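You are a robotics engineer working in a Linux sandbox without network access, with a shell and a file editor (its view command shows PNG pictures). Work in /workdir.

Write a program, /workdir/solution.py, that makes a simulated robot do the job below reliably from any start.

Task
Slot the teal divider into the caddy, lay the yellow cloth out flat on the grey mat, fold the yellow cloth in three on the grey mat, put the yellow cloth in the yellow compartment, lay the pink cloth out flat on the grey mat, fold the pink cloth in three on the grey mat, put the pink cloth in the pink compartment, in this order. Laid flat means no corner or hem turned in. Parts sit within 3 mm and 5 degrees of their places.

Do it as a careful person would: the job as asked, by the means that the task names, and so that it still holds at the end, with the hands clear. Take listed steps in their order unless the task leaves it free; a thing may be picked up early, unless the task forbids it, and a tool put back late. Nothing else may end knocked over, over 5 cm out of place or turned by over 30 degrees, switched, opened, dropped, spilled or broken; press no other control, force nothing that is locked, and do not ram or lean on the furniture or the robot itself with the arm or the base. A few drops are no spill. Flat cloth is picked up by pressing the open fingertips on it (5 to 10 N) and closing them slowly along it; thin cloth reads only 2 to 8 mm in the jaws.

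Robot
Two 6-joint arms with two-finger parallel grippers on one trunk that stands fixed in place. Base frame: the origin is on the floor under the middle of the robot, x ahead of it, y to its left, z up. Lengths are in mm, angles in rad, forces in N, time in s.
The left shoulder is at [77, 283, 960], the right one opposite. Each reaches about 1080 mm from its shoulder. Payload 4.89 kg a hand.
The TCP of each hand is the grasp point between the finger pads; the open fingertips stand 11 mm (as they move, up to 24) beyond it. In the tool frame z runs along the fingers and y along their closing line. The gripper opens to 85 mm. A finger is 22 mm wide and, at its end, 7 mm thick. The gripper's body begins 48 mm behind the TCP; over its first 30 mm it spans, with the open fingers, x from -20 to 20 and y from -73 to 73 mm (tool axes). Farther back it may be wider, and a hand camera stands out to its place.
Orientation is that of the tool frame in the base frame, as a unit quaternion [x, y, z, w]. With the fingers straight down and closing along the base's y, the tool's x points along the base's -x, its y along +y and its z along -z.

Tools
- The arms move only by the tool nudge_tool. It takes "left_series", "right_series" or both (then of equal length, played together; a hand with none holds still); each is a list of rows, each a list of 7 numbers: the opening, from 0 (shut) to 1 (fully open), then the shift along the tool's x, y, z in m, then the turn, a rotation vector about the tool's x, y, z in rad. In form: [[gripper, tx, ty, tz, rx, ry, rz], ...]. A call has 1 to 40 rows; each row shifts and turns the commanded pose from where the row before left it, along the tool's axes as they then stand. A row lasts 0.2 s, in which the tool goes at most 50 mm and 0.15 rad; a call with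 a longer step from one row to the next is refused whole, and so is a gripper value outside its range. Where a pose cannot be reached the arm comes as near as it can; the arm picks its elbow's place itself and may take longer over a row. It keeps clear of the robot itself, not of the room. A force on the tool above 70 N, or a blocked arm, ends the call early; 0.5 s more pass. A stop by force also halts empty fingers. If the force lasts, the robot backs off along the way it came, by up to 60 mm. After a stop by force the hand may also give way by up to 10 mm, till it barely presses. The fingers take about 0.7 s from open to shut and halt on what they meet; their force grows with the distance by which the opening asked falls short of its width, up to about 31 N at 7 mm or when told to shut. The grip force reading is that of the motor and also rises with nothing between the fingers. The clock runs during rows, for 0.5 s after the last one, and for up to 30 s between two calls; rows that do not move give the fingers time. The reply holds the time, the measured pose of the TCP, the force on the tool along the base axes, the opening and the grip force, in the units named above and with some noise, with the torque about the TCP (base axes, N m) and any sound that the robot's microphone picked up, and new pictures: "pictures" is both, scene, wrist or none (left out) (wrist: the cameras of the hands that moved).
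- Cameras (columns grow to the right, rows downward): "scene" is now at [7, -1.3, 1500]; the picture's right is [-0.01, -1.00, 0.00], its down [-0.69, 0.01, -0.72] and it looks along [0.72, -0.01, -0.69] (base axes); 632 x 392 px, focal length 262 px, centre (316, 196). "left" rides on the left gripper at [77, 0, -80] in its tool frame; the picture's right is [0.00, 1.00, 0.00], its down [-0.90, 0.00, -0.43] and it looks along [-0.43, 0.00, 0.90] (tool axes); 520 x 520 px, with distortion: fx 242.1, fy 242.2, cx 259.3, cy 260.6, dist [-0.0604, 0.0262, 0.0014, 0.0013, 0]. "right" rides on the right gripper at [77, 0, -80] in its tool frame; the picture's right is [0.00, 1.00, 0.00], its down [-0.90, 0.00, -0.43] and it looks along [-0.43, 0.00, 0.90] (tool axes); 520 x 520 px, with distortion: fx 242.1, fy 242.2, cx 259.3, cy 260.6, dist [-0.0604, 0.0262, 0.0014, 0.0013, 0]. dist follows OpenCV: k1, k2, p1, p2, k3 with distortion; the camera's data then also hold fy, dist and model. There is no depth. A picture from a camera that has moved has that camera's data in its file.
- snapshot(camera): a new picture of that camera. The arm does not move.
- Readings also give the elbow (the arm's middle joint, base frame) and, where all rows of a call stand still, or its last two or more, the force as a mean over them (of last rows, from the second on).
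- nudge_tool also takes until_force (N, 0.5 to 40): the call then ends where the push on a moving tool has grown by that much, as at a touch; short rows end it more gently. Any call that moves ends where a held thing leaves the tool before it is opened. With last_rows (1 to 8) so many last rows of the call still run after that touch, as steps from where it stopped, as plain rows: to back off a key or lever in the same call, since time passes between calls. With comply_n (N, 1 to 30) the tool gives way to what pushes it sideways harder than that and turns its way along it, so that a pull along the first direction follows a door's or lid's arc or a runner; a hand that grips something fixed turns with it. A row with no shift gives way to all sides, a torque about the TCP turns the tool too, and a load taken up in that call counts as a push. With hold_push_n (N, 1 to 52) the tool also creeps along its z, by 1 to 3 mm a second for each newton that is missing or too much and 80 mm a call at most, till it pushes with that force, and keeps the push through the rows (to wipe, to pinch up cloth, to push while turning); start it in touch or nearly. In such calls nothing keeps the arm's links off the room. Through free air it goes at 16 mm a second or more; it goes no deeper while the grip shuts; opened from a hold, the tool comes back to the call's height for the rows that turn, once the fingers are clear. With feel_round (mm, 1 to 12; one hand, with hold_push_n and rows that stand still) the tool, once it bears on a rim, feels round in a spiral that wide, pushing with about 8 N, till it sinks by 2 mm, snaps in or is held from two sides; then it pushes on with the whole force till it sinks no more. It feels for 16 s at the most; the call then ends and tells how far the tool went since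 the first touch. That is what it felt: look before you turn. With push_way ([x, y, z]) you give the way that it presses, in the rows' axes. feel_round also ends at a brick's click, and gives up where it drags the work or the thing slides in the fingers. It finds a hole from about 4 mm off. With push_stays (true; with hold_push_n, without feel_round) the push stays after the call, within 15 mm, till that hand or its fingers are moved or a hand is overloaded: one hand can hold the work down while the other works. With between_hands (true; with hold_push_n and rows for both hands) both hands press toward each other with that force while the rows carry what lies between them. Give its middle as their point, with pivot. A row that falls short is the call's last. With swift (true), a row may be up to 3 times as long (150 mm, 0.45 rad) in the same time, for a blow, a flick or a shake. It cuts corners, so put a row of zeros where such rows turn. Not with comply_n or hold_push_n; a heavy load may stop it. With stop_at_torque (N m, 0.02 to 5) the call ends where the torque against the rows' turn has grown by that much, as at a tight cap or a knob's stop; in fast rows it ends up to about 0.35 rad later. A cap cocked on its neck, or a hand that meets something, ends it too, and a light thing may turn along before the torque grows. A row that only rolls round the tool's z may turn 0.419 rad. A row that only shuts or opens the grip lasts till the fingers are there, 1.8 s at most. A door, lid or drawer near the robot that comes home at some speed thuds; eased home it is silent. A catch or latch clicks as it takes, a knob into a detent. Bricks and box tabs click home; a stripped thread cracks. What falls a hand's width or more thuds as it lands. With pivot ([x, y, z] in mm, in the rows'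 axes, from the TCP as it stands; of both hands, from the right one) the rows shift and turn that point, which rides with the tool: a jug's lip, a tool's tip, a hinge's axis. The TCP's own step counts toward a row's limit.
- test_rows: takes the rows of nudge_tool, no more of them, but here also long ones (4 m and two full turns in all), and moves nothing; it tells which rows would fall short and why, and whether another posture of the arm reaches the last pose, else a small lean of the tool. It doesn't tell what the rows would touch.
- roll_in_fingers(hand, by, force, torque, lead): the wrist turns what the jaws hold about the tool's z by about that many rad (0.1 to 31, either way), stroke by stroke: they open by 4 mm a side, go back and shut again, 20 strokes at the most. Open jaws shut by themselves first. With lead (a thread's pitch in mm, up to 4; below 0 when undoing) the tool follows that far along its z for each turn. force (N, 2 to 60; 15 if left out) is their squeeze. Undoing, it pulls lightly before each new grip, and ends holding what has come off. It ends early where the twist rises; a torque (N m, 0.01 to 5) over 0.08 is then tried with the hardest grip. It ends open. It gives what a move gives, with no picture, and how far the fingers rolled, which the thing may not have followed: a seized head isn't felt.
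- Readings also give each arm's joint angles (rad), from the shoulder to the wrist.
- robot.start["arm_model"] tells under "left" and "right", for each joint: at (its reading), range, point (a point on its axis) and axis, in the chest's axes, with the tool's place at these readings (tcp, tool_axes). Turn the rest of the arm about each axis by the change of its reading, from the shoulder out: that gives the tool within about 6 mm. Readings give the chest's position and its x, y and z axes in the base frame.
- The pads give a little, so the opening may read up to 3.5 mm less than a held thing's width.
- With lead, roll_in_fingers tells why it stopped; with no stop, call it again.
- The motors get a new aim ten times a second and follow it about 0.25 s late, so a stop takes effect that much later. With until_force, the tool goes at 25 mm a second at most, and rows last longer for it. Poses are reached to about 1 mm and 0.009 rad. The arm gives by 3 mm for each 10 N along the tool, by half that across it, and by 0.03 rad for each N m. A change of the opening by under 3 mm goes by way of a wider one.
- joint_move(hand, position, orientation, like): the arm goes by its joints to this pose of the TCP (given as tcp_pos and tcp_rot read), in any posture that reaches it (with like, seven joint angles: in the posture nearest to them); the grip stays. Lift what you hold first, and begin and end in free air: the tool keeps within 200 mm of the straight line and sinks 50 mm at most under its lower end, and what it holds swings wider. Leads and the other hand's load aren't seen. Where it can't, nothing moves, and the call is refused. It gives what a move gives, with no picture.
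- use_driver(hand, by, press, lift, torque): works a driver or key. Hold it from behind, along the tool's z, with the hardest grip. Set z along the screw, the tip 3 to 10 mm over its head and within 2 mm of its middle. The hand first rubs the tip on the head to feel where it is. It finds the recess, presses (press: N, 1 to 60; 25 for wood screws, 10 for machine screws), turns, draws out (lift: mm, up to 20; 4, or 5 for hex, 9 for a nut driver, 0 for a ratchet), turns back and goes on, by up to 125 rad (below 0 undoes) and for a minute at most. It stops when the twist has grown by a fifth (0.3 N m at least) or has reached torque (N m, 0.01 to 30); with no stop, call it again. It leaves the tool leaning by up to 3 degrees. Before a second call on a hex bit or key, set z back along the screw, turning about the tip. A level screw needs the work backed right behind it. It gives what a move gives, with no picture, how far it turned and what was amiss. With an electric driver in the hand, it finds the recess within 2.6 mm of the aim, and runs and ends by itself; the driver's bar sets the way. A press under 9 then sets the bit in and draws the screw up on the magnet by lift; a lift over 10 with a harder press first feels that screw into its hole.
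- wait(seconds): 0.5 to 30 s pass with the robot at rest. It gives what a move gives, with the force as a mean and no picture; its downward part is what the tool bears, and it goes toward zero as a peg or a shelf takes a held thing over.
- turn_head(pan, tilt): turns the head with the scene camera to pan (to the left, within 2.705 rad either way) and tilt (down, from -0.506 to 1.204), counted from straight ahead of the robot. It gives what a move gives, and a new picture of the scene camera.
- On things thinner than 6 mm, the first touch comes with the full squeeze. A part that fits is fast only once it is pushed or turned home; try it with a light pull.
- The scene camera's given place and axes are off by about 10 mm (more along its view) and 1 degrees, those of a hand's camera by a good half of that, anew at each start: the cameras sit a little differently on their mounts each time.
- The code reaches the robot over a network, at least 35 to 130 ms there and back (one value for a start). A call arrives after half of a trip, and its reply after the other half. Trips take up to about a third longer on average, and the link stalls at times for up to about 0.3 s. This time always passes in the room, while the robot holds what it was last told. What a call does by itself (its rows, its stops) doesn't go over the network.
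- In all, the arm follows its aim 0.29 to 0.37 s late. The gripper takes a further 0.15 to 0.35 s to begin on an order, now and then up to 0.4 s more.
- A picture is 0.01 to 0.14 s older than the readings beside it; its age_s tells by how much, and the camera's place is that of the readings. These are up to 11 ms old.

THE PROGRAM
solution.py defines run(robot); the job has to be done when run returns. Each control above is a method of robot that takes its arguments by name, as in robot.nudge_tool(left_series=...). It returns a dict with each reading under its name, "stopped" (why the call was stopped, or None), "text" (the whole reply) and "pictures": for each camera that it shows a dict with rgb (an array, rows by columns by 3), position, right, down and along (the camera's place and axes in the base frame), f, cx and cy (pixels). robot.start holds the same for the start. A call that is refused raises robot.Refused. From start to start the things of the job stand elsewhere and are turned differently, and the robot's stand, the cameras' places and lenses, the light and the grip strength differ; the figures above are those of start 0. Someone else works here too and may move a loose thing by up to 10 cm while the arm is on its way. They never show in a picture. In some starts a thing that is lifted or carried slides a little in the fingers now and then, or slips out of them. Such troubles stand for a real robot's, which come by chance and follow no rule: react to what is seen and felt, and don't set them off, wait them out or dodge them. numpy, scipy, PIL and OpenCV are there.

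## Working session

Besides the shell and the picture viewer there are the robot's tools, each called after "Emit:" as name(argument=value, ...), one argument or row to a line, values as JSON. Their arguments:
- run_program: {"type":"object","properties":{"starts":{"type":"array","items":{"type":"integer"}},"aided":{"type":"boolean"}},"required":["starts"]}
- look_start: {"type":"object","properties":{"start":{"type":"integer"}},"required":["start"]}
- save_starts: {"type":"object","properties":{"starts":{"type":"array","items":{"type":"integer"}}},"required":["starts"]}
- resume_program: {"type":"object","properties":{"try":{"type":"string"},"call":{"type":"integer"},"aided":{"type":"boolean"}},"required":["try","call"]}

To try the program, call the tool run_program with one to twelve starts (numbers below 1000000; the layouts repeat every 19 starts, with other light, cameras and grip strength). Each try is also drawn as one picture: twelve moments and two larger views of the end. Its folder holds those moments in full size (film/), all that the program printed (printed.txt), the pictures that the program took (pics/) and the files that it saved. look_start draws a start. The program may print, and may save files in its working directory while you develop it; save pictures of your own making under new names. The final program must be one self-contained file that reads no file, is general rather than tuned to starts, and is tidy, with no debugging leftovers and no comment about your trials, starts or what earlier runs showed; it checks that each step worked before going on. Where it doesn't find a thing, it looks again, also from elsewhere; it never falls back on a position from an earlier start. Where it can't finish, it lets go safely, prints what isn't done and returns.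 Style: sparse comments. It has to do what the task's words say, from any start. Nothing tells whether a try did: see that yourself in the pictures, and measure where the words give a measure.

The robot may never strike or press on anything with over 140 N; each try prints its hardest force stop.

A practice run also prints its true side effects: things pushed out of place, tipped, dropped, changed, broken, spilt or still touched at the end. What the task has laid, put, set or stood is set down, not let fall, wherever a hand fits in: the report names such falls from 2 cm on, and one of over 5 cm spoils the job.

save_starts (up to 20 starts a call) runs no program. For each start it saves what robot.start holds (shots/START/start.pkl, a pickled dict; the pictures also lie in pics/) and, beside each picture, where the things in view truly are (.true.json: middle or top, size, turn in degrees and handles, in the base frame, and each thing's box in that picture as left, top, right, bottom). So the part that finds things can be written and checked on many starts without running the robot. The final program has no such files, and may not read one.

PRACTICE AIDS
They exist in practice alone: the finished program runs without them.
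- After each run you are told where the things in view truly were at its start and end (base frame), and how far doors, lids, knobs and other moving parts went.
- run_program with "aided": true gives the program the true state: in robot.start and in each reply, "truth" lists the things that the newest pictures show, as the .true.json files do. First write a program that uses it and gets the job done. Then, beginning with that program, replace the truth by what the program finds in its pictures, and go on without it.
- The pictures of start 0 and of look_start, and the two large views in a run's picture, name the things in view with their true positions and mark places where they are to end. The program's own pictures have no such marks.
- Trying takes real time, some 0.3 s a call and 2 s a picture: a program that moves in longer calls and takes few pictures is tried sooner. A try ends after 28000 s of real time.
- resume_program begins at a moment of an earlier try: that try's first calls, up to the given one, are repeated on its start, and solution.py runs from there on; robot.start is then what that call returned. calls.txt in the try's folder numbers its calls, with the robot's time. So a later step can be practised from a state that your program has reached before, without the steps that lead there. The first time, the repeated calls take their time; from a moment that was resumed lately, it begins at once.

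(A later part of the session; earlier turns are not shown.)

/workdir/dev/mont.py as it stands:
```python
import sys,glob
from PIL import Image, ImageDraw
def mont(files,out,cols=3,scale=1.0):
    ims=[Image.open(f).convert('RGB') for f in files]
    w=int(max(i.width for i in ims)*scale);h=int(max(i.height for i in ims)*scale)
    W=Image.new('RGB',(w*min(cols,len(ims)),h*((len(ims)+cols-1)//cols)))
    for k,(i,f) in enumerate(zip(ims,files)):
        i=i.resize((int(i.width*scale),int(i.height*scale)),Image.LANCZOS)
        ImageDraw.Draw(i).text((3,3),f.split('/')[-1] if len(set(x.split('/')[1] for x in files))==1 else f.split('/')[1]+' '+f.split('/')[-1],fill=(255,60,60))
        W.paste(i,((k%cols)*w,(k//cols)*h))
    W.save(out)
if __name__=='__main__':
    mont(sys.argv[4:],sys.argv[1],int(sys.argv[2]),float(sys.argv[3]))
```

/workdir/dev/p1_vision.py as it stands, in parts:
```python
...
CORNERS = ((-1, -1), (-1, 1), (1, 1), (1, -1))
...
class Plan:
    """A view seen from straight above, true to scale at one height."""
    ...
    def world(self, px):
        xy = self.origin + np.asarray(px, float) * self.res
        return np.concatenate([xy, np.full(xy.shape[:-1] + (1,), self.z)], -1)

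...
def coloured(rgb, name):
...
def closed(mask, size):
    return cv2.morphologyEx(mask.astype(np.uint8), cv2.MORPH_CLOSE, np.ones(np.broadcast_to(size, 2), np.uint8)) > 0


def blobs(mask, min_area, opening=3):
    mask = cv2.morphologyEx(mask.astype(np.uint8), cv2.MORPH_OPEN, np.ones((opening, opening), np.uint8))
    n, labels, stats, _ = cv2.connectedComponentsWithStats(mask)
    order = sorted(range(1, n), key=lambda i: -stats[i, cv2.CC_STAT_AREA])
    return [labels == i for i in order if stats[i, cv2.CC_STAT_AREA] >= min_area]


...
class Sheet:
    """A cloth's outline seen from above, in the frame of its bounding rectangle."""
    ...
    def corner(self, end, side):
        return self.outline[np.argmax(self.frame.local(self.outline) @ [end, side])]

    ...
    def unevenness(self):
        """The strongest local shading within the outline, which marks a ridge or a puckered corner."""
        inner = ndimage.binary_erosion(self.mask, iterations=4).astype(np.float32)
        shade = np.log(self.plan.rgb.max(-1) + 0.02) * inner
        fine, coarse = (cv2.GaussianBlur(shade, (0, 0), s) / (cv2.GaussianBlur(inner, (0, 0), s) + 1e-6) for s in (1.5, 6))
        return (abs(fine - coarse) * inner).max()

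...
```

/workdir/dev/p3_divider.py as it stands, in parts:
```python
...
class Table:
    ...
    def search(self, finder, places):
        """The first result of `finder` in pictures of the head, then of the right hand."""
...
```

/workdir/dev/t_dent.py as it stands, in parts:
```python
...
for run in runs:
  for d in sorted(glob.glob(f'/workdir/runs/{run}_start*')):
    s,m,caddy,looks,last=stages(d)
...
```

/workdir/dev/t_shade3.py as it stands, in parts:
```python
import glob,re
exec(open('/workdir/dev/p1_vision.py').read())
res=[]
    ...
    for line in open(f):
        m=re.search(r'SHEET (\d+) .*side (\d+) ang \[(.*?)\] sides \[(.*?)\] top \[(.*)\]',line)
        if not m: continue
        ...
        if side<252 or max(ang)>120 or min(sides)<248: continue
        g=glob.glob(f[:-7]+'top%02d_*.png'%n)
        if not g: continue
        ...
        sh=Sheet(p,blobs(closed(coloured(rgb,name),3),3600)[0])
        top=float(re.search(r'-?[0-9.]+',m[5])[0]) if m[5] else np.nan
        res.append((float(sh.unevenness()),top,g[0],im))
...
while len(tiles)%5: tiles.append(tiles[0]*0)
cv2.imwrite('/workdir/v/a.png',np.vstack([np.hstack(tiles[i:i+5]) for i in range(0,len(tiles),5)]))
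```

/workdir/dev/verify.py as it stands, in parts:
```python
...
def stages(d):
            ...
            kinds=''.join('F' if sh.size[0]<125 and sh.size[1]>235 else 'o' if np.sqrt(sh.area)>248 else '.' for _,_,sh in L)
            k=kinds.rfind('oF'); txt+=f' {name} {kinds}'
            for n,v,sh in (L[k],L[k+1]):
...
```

View /workdir/v/check0.png

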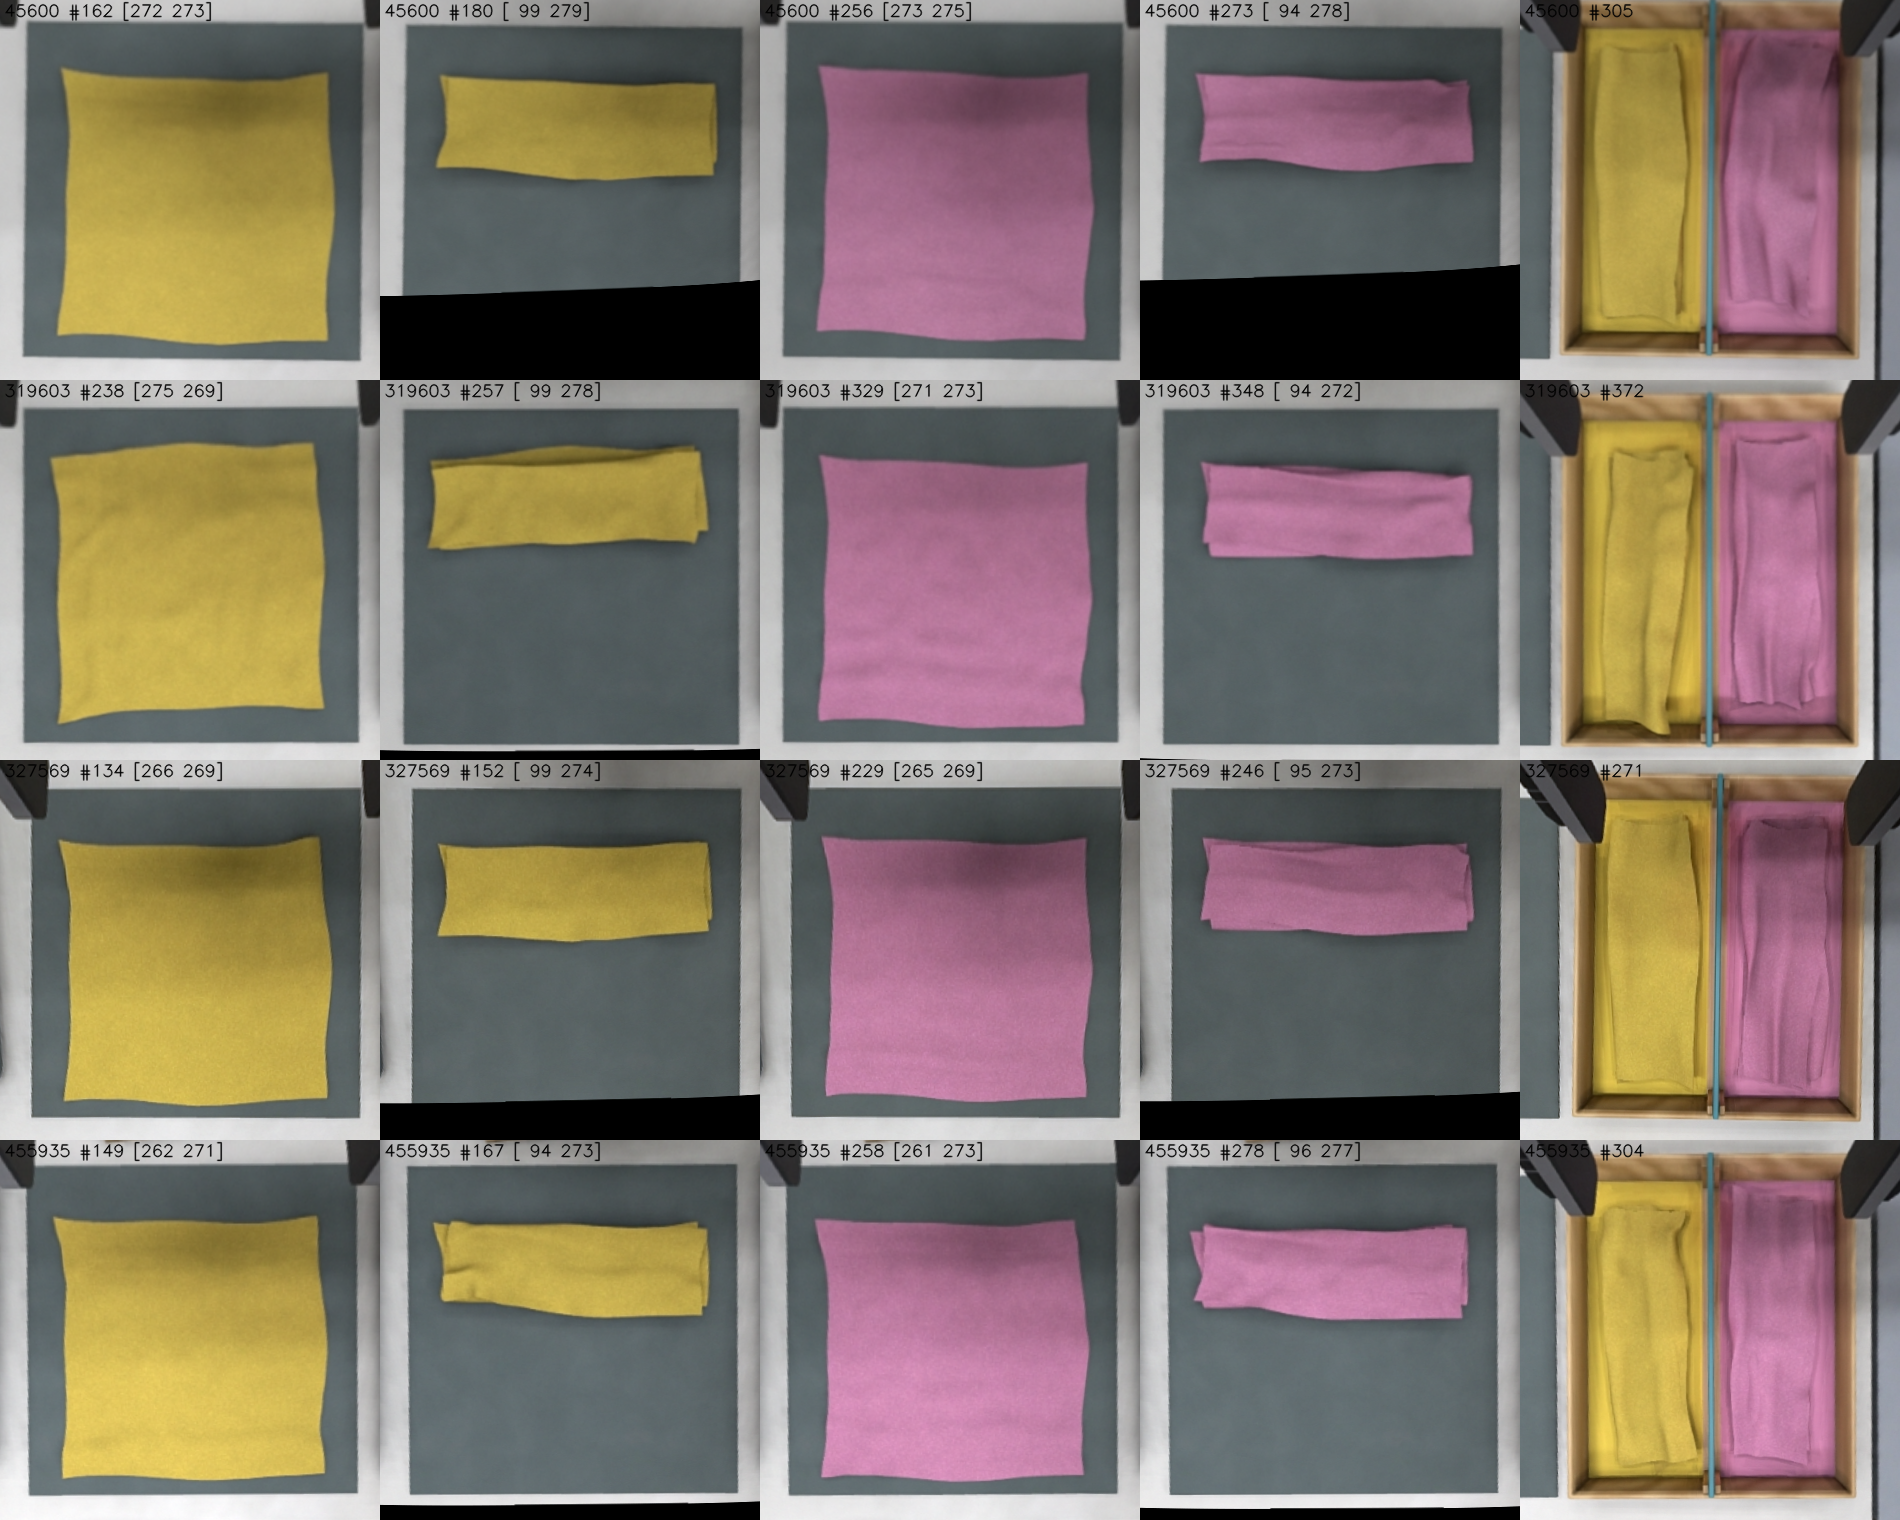

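View /workdir/v/check1.png

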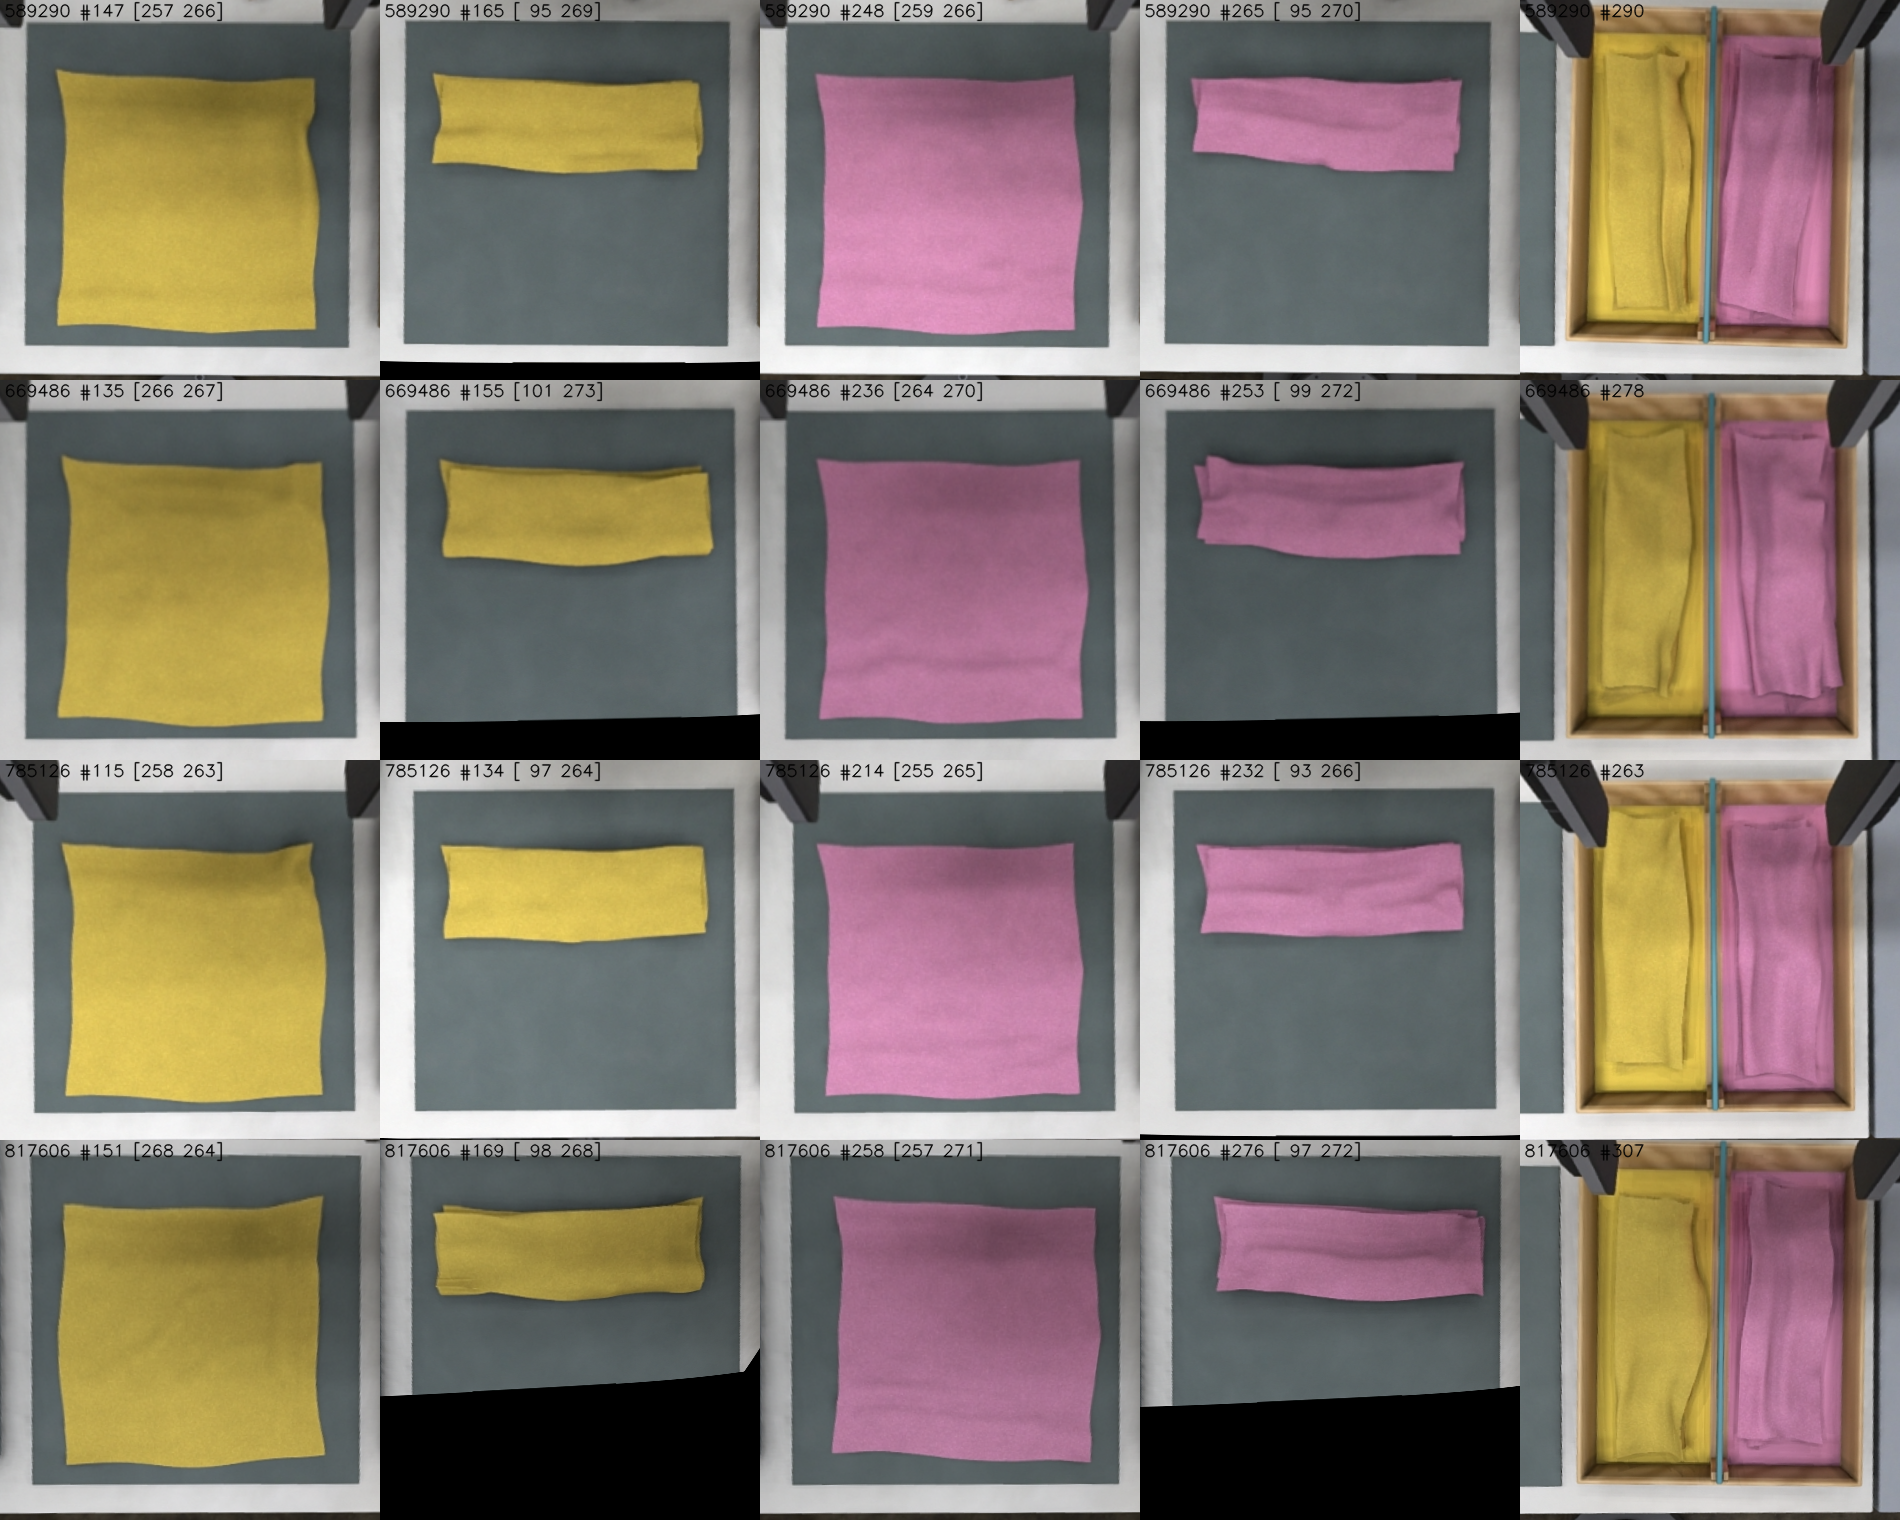

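View /workdir/v/check2.png

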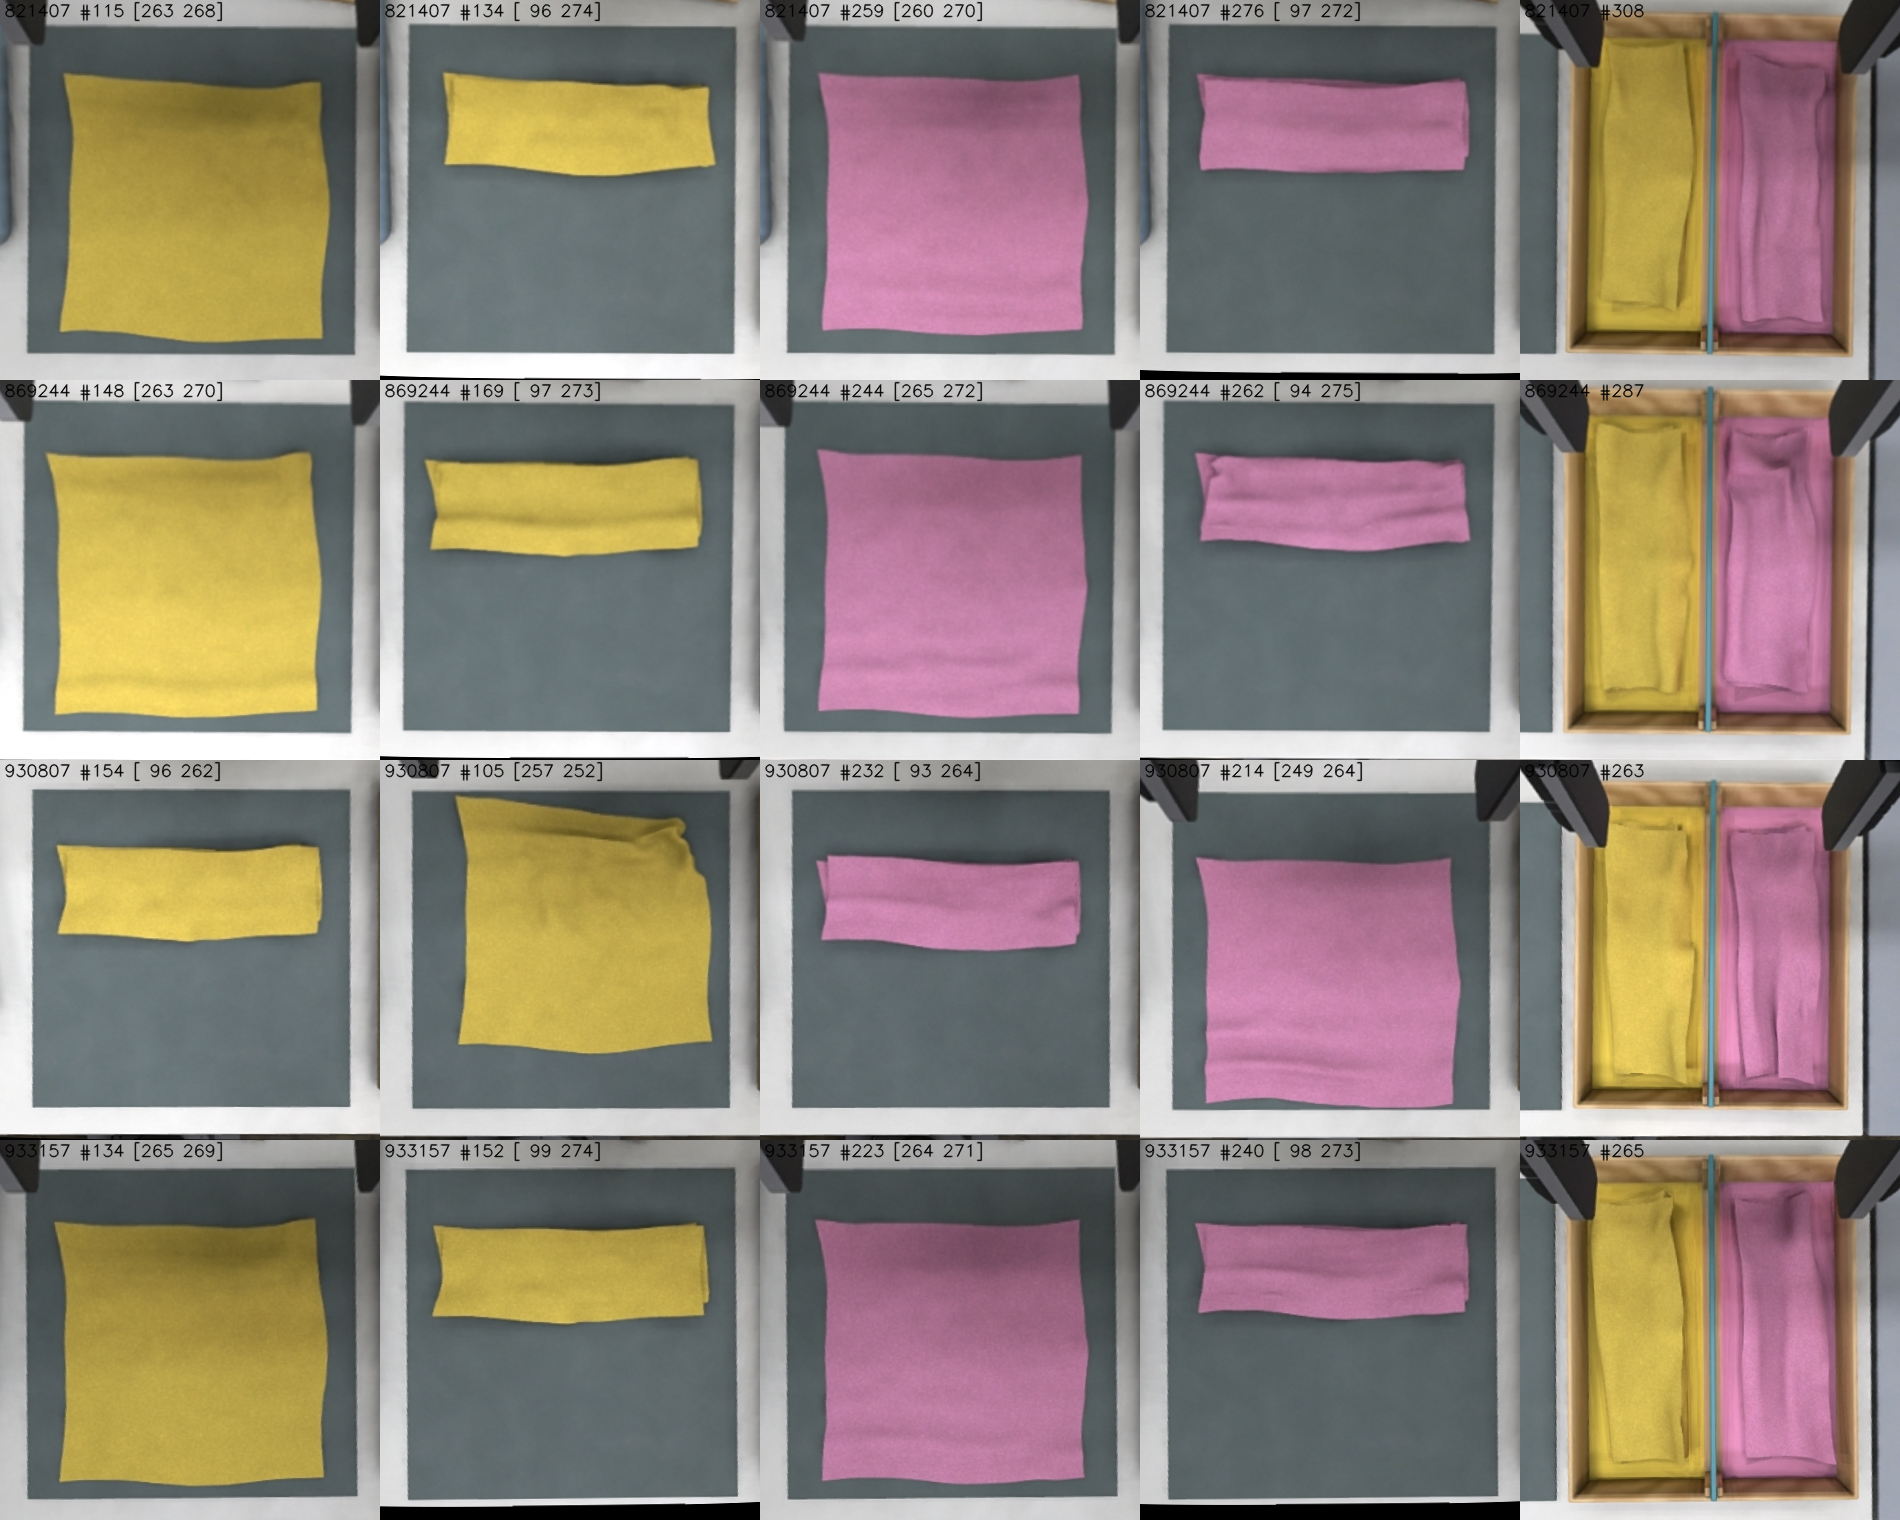

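```bash
cd /workdir; sed -i "s/k=kinds.rfind('oF');/k=len(kinds.rstrip('F'))-1;/" dev/verify.py; python3 dev/verify.py 042 930807; cp v/check0.png v/b.png
ls runs/042_start319603/pics/*.png | xargs -n1 basename | tr '\n' ' '; echo; for d in runs/042_start*; do echo $d $(grep -c turn_head $d/calls.txt) $(grep turn_head $d/calls.txt | awk '{printf "%s(%ds) ",$1,$2}'); done
```

```text
930807: yellow ....F flat 246 folded 87 | pink .F flat 245 folded 83 |
000_left.png 000_right.png 000_scene.png 002_scene.png 003_scene.png 005_left.png 008_left.png 010_left.png 013_left.png 017_right.png 019_right.png 022_right.png 024_right.png 025_scene.png 026_scene.png 028_scene.png 029_scene.png 032_right.png 034_right.png 038_scene.png 039_scene.png 041_right.png 045_right.png 051_right.png 055_right.png 060_left.png 063_left.png 066_left.png 070_left.png 075_left.png 078_left.png 081_scene.png 082_scene.png 085_left.png 089_right.png 108_right.png 117_right.png 121_right.png 134_right.png 138_right.png 142_right.png 150_scene.png 159_right.png 161_right.png 163_right.png 167_right.png 184_right.png 187_right.png 211_right.png 219_right.png 229_right.png 238_right.png 241_right.png 253_right.png 257_right.png 260_right.png 273_scene.png 275_right.png 288_right.png 290_scene.png 291_scene.png 293_left.png 296_right.png 312_right.png 321_right.png 329_right.png 333_right.png 345_right.png 348_right.png 352_right.png 358_scene.png 360_right.png 372_right.png 
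runs/042_start319603 6 2(3s) 21(33s) 24(37s) 33(45s) 68(105s) 252(471s)
runs/042_start327569 6 2(2s) 21(34s) 24(38s) 31(47s) 65(109s) 158(298s)
runs/042_start455935 6 2(3s) 21(34s) 24(39s) 31(46s) 65(108s) 173(326s)
runs/042_start45600 6 2(3s) 21(34s) 24(38s) 31(46s) 91(163s) 185(357s)
runs/042_start589290 6 2(3s) 21(33s) 24(37s) 31(44s) 65(102s) 163(298s)
runs/042_start669486 6 2(3s) 21(32s) 24(36s) 31(44s) 65(109s) 163(306s)
runs/042_start785126 6 2(3s) 21(31s) 24(35s) 31(44s) 65(104s) 144(267s)
runs/042_start817606 6 2(2s) 21(36s) 24(40s) 31(49s) 76(124s) 173(333s)
runs/042_start821407 6 2(3s) 21(36s) 24(41s) 31(48s) 65(112s) 142(275s)
runs/042_start869244 6 2(2s) 21(35s) 24(40s) 31(49s) 65(114s) 172(334s)
runs/042_start930807 6 2(3s) 21(33s) 24(37s) 31(44s) 65(105s) 159(297s)
runs/042_start933157 6 2(3s) 21(33s) 24(38s) 31(46s) 65(107s) 152(286s)
```

View /workdir/v/b.png

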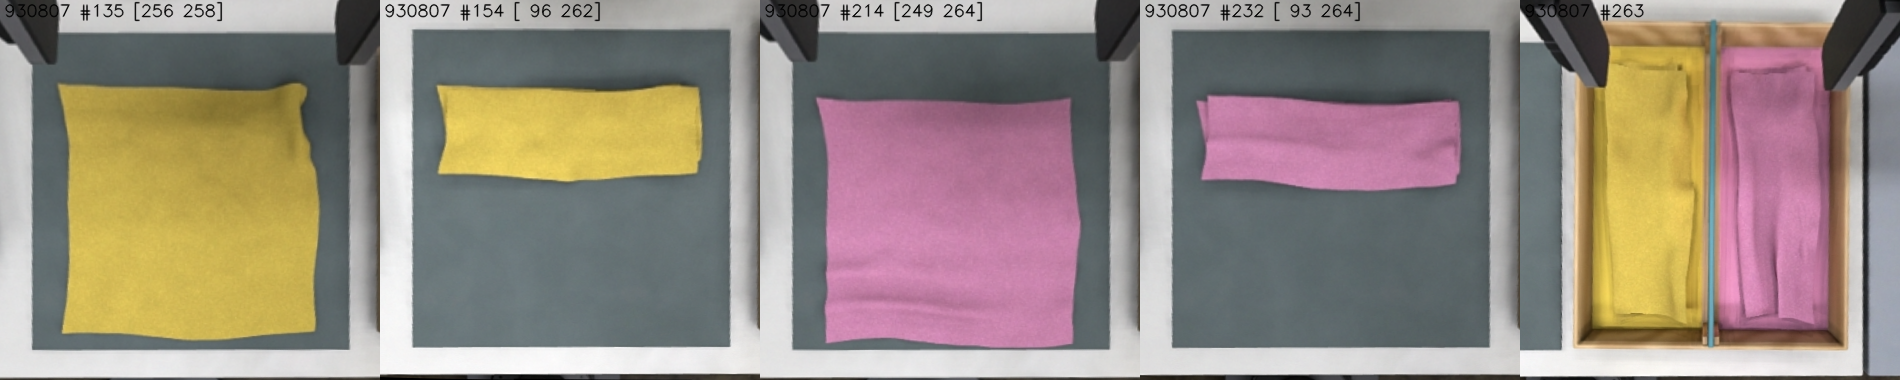

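View /workdir/runs/042_start319603/film.png

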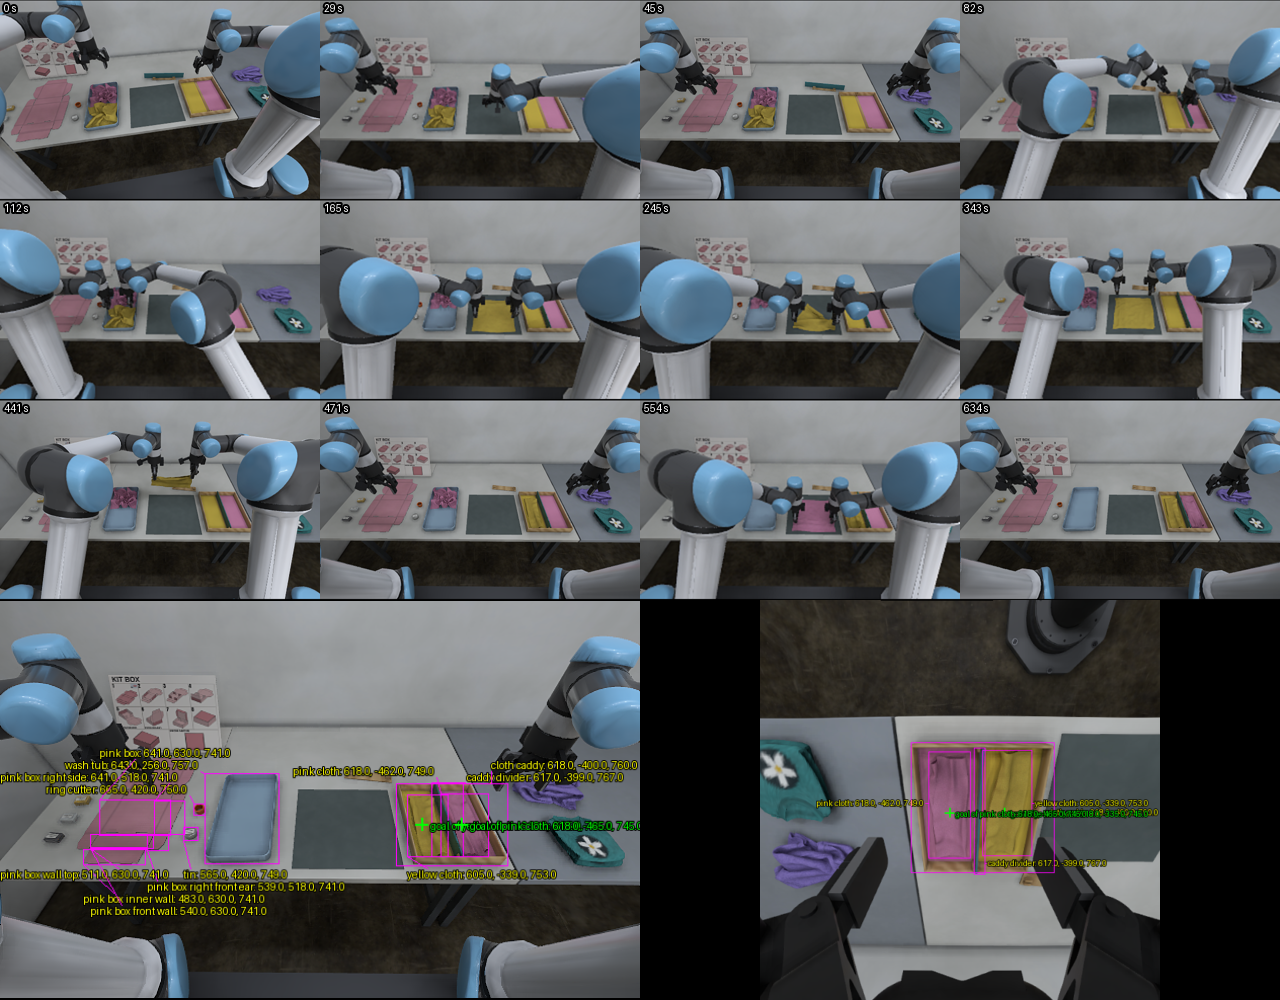

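```bash
cd /workdir; cat > dev/t_shade4.py <<'EOF'
import glob,re,pickle,sys
exec(open('/workdir/dev/p1_vision.py').read())
def feats(sh):
    inner=ndimage.binary_erosion(sh.mask,iterations=4).astype(np.float32)
    shade=np.log(sh.plan.rgb.max(-1)+0.02)*inner
    g=lambda s:cv2.GaussianBlur(shade,(0,0),s)/(cv2.GaussianBlur(inner,(0,0),s)+1e-6)
    out=[]
    for a,b in ((1.5,6),(2.5,8)):
        r=abs(g(a)-g(b))*inner
        near=[(np.linalg.norm(sh.plan.grid-sh.corner(*c),axis=-1)<50)&(inner>0) for c in CORNERS]
        out+= [max(r[k].max() for k in near), max(np.sqrt((r[k]**2).mean()) for k in near)]
    return [round(float(x),3) for x in out]
if __name__=='__main__':
  res=[]
  for f in sorted(glob.glob('/workdir/runs/0[234]*_start*/log.txt')):
    prev=None
    for line in open(f):
        m=re.search(r'SHEET (\d+) .*side (\d+) ang \[(.*?)\] sides \[(.*?)\] top \[(.*)\]',line)
        if not m: continue
        n,side=int(m[1]),int(m[2]); ang=eval(m[3]); sides=[float(x) for x in m[4].split()]
        if side<252 or max(ang)>120 or min(sides)<248 or not m[5]: continue
        g=glob.glob(f[:-7]+'top%02d_*.png'%n)
        if not g: continue
        name=g[0].split('_')[-1][:-4]
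        im=cv2.imread(g[0]); rgb=np.ascontiguousarray(im[::-1,::-1,::-1].transpose(1,0,2)).astype(np.float32)/215
        p=Plan.__new__(Plan); p.origin=np.zeros(2); p.res=1.; p.z=743; k=rgb.shape[0]; p.grid=p.world(np.stack(np.meshgrid(np.arange(k),np.arange(k)),-1)); p.rgb=rgb
        sh=Sheet(p,blobs(closed(coloured(rgb,name),3),3600)[0])
        res.append((float(re.search(r'-?[0-9.]+',m[5])[0]),float(sh.unevenness()),feats(sh),m[5],g[0],im))
  res=[r for r in res if r[1]<0.078]; res.sort(key=lambda r:-r[0]); print(len(res))
  for r in res[:14]: print(r[4].split('runs/')[1],r[3],round(r[1],3),r[2])
  F=np.array([r[2] for r in res if r[0]<=8]); print(len(F)); print(np.percentile(F,[50,90,95,99],axis=0))
  tiles=[]
  for r in res[:10]:
    im=np.ascontiguousarray(r[5][90:-90,90:-90]); cv2.putText(im,f"{r[4].split('/')[-2]} {r[3]}",(4,16),0,0.5,(255,255,255),1,cv2.LINE_AA); tiles.append(im)
  cv2.imwrite('/workdir/v/a.png',np.vstack([np.hstack(tiles[i:i+5]) for i in range(0,len(tiles),5)]))
EOF
python3 dev/t_shade4.py
cat > dev/t_shade5.py <<'EOF'
import sys; run=sys.argv[1]; sys.argv=sys.argv[:1]
for f in ('t_shade4','verify'):
    src=open(f'/workdir/dev/{f}.py').read(); exec(src[:src.index("if __name__")])
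for d in sorted(glob.glob(f'/workdir/runs/{run}_start*')):
    s,m,caddy,looks,last=stages(d)
    print(s,*[(name,round(float(L[-2][2].unevenness()),3),feats(L[-2][2])) for name,L in looks.items()])
EOF
python3 dev/t_shade5.py 042
```

```text
325
034_start126/top20_yellow.png (20.0, [2, 3, 1, 3]) 0.07 [0.062, 0.017, 0.072, 0.02]
033_start105/top09_yellow.png (16.0, [4, 4, 2, 4]) 0.046 [0.046, 0.012, 0.046, 0.015]
033_start105/top10_yellow.png (14.0, [4, 3, 2, 4]) 0.041 [0.041, 0.01, 0.038, 0.01]
039_start59/top03_yellow.png (14.0, [1, 1, 2, 4]) 0.068 [0.068, 0.026, 0.062, 0.029]
021_start50/top31_pink.png (13.0, [1, 2, 5, 2]) 0.058 [0.045, 0.015, 0.053, 0.017]
023_start74/top04_yellow.png (13.0, [1, 1, 3, 4]) 0.047 [0.042, 0.012, 0.038, 0.013]
021_start50/top29_pink.png (12.0, [2, 1, 4, 3]) 0.052 [0.037, 0.014, 0.043, 0.015]
031_start97/top26_yellow.png (12.0, [2, 3, 3, 4]) 0.049 [0.049, 0.015, 0.051, 0.019]
031_start97/top27_yellow.png (12.0, [2, 2, 2, 5]) 0.048 [0.048, 0.012, 0.046, 0.015]
034_start114/top13_pink.png (12.0, [3, 3, 2, 4]) 0.041 [0.041, 0.011, 0.039, 0.011]
037_start192/top17_pink.png (12.0, [1, 1, 4, 3]) 0.068 [0.054, 0.017, 0.049, 0.018]
040_start135/top05_yellow.png (12.0, [3, 4, 3, 3]) 0.062 [0.034, 0.01, 0.031, 0.011]
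031_start97/top34_yellow.png (11.0, [2, 3, 2, 3]) 0.061 [0.061, 0.014, 0.069, 0.016]
031_start97/top35_yellow.png (11.0, [1, 3, 3, 4]) 0.052 [0.045, 0.013, 0.049, 0.014]
291
[[0.036 0.012 0.036 0.013]
 [0.049 0.016 0.049 0.018]
 [0.055 0.017 0.053 0.019]
 [0.062 0.02  0.064 0.021]]
```

View /workdir/v/a.png

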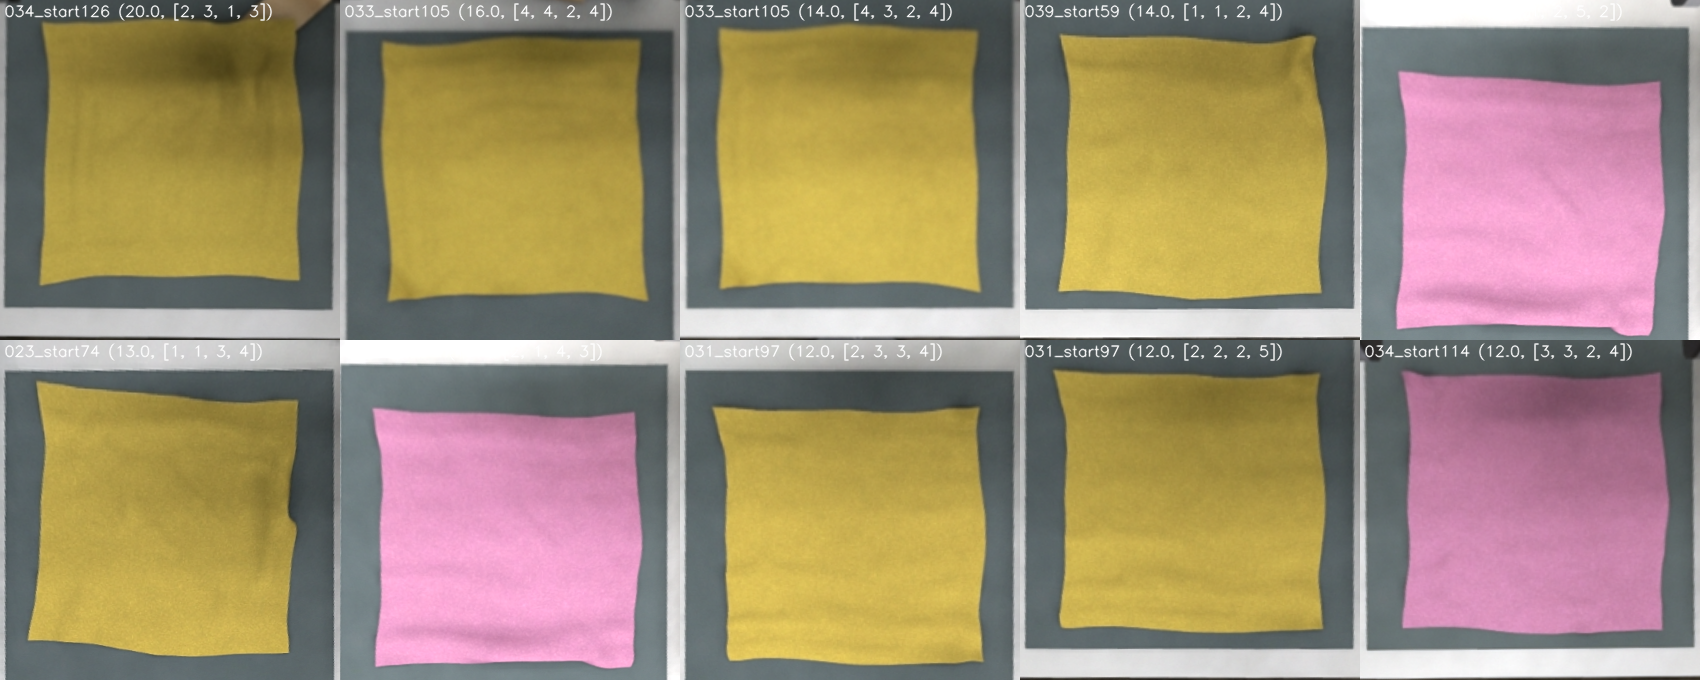

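```bash
cd /workdir; sed -i 's/run=sys.argv\[1\]/RUN=sys.argv[1]/; s/{run}_start/{RUN}_start/' dev/t_shade5.py; python3 dev/t_shade5.py 042
python3 dev/mont.py v/a.png 4 0.8 runs/042_start319603/pics/{150_scene,159_right,161_right,273_scene}.png 2>&1 | tail -1; sed -n 128,140p runs/042_start319603/calls.txt | tr '\n' ';'; echo; sed -n 34,92p runs/042_start45600/calls.txt | awk '{printf "%s:%s ",$2,substr($4,1,1)}'; echo; ls runs/042_start45600/pics/*.png | xargs -n1 basename | sed -n 18,45p | tr '\n' ' '; echo;  ls runs/042_start817606/pics/*.png | xargs -n1 basename | sed -n 18,40p | tr '\n' ' '
```

```text
319603 ('yellow', 0.044, [0.038, 0.014, 0.036, 0.016]) ('pink', 0.031, [0.026, 0.009, 0.027, 0.01])
327569 ('yellow', 0.045, [0.044, 0.011, 0.035, 0.012]) ('pink', 0.032, [0.024, 0.008, 0.025, 0.009])
455935 ('yellow', 0.031, [0.028, 0.009, 0.03, 0.009]) ('pink', 0.036, [0.031, 0.01, 0.033, 0.01])
45600 ('yellow', 0.04, [0.025, 0.008, 0.026, 0.009]) ('pink', 0.04, [0.02, 0.007, 0.018, 0.008])
589290 ('yellow', 0.058, [0.058, 0.012, 0.037, 0.012]) ('pink', 0.032, [0.026, 0.008, 0.021, 0.008])
669486 ('yellow', 0.04, [0.04, 0.014, 0.05, 0.016]) ('pink', 0.044, [0.033, 0.009, 0.037, 0.01])
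785126 ('yellow', 0.06, [0.06, 0.023, 0.067, 0.027]) ('pink', 0.03, [0.028, 0.009, 0.026, 0.01])
817606 ('yellow', 0.05, [0.036, 0.011, 0.035, 0.012]) ('pink', 0.052, [0.035, 0.01, 0.037, 0.01])
821407 ('yellow', 0.047, [0.047, 0.014, 0.048, 0.015]) ('pink', 0.041, [0.041, 0.012, 0.044, 0.013])
869244 ('yellow', 0.04, [0.04, 0.012, 0.043, 0.014]) ('pink', 0.044, [0.044, 0.016, 0.047, 0.019])
930807 ('yellow', 0.066, [0.059, 0.019, 0.066, 0.023]) ('pink', 0.072, [0.044, 0.013, 0.044, 0.013])
933157 ('yellow', 0.043, [0.043, 0.013, 0.051, 0.016]) ('pink', 0.039, [0.029, 0.009, 0.026, 0.01])
128 228.4 s nudge_tool;129 229.6 s nudge_tool;130 230.5 s nudge_tool;131 231.9 s nudge_tool;132 235.1 s nudge_tool;133 235.2 s snapshot;134 237.7 s nudge_tool;135 237.7 s snapshot;136 239.7 s nudge_tool;137 239.8 s snapshot;138 245.1 s nudge_tool;139 246.1 s nudge_tool;140 246.2 s snapshot;
49.9:s 53.5:n 53.6:s 56.1:n 64.0:n 65.5:n 67.0:n 67.1:s 68.2:n 71.0:n 71.0:s 72.2:n 73.3:n 78.2:n 78.2:s 79.6:n 80.7:n 80.7:s 89.3:n 89.4:s 90.9:n 99.4:n 99.5:s 101.0:n 109.6:n 109.6:s 111.2:n 119.7:n 119.7:s 121.3:n 122.2:n 122.3:s 123.6:n 123.7:s 124.8:n 124.9:s 126.5:n 126.5:s 127.7:n 128.8:n 128.9:s 130.0:n 131.1:n 131.2:s 139.7:n 139.8:s 141.3:n 149.9:n 149.9:s 152.7:n 154.7:n 155.6:n 155.6:s 157.2:n 158.2:n 158.3:s 162.2:n 163.3:t 163.4:s 
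031_right.png 033_right.png 036_scene.png 037_scene.png 039_right.png 042_right.png 048_right.png 052_right.png 057_left.png 060_left.png 063_left.png 067_left.png 071_left.png 075_left.png 078_right.png 080_right.png 082_right.png 085_right.png 088_left.png 091_left.png 094_left.png 098_left.png 102_left.png 106_left.png 108_scene.png 109_scene.png 111_left.png 114_right.png 
031_right.png 033_right.png 036_scene.png 037_scene.png 039_right.png 042_right.png 048_right.png 052_right.png 054_right.png 056_right.png 058_right.png 061_right.png 063_right.png 069_left.png 073_left.png 076_left.png 080_left.png 084_left.png 088_left.png 091_scene.png 092_scene.png 094_left.png 098_right.png 
```

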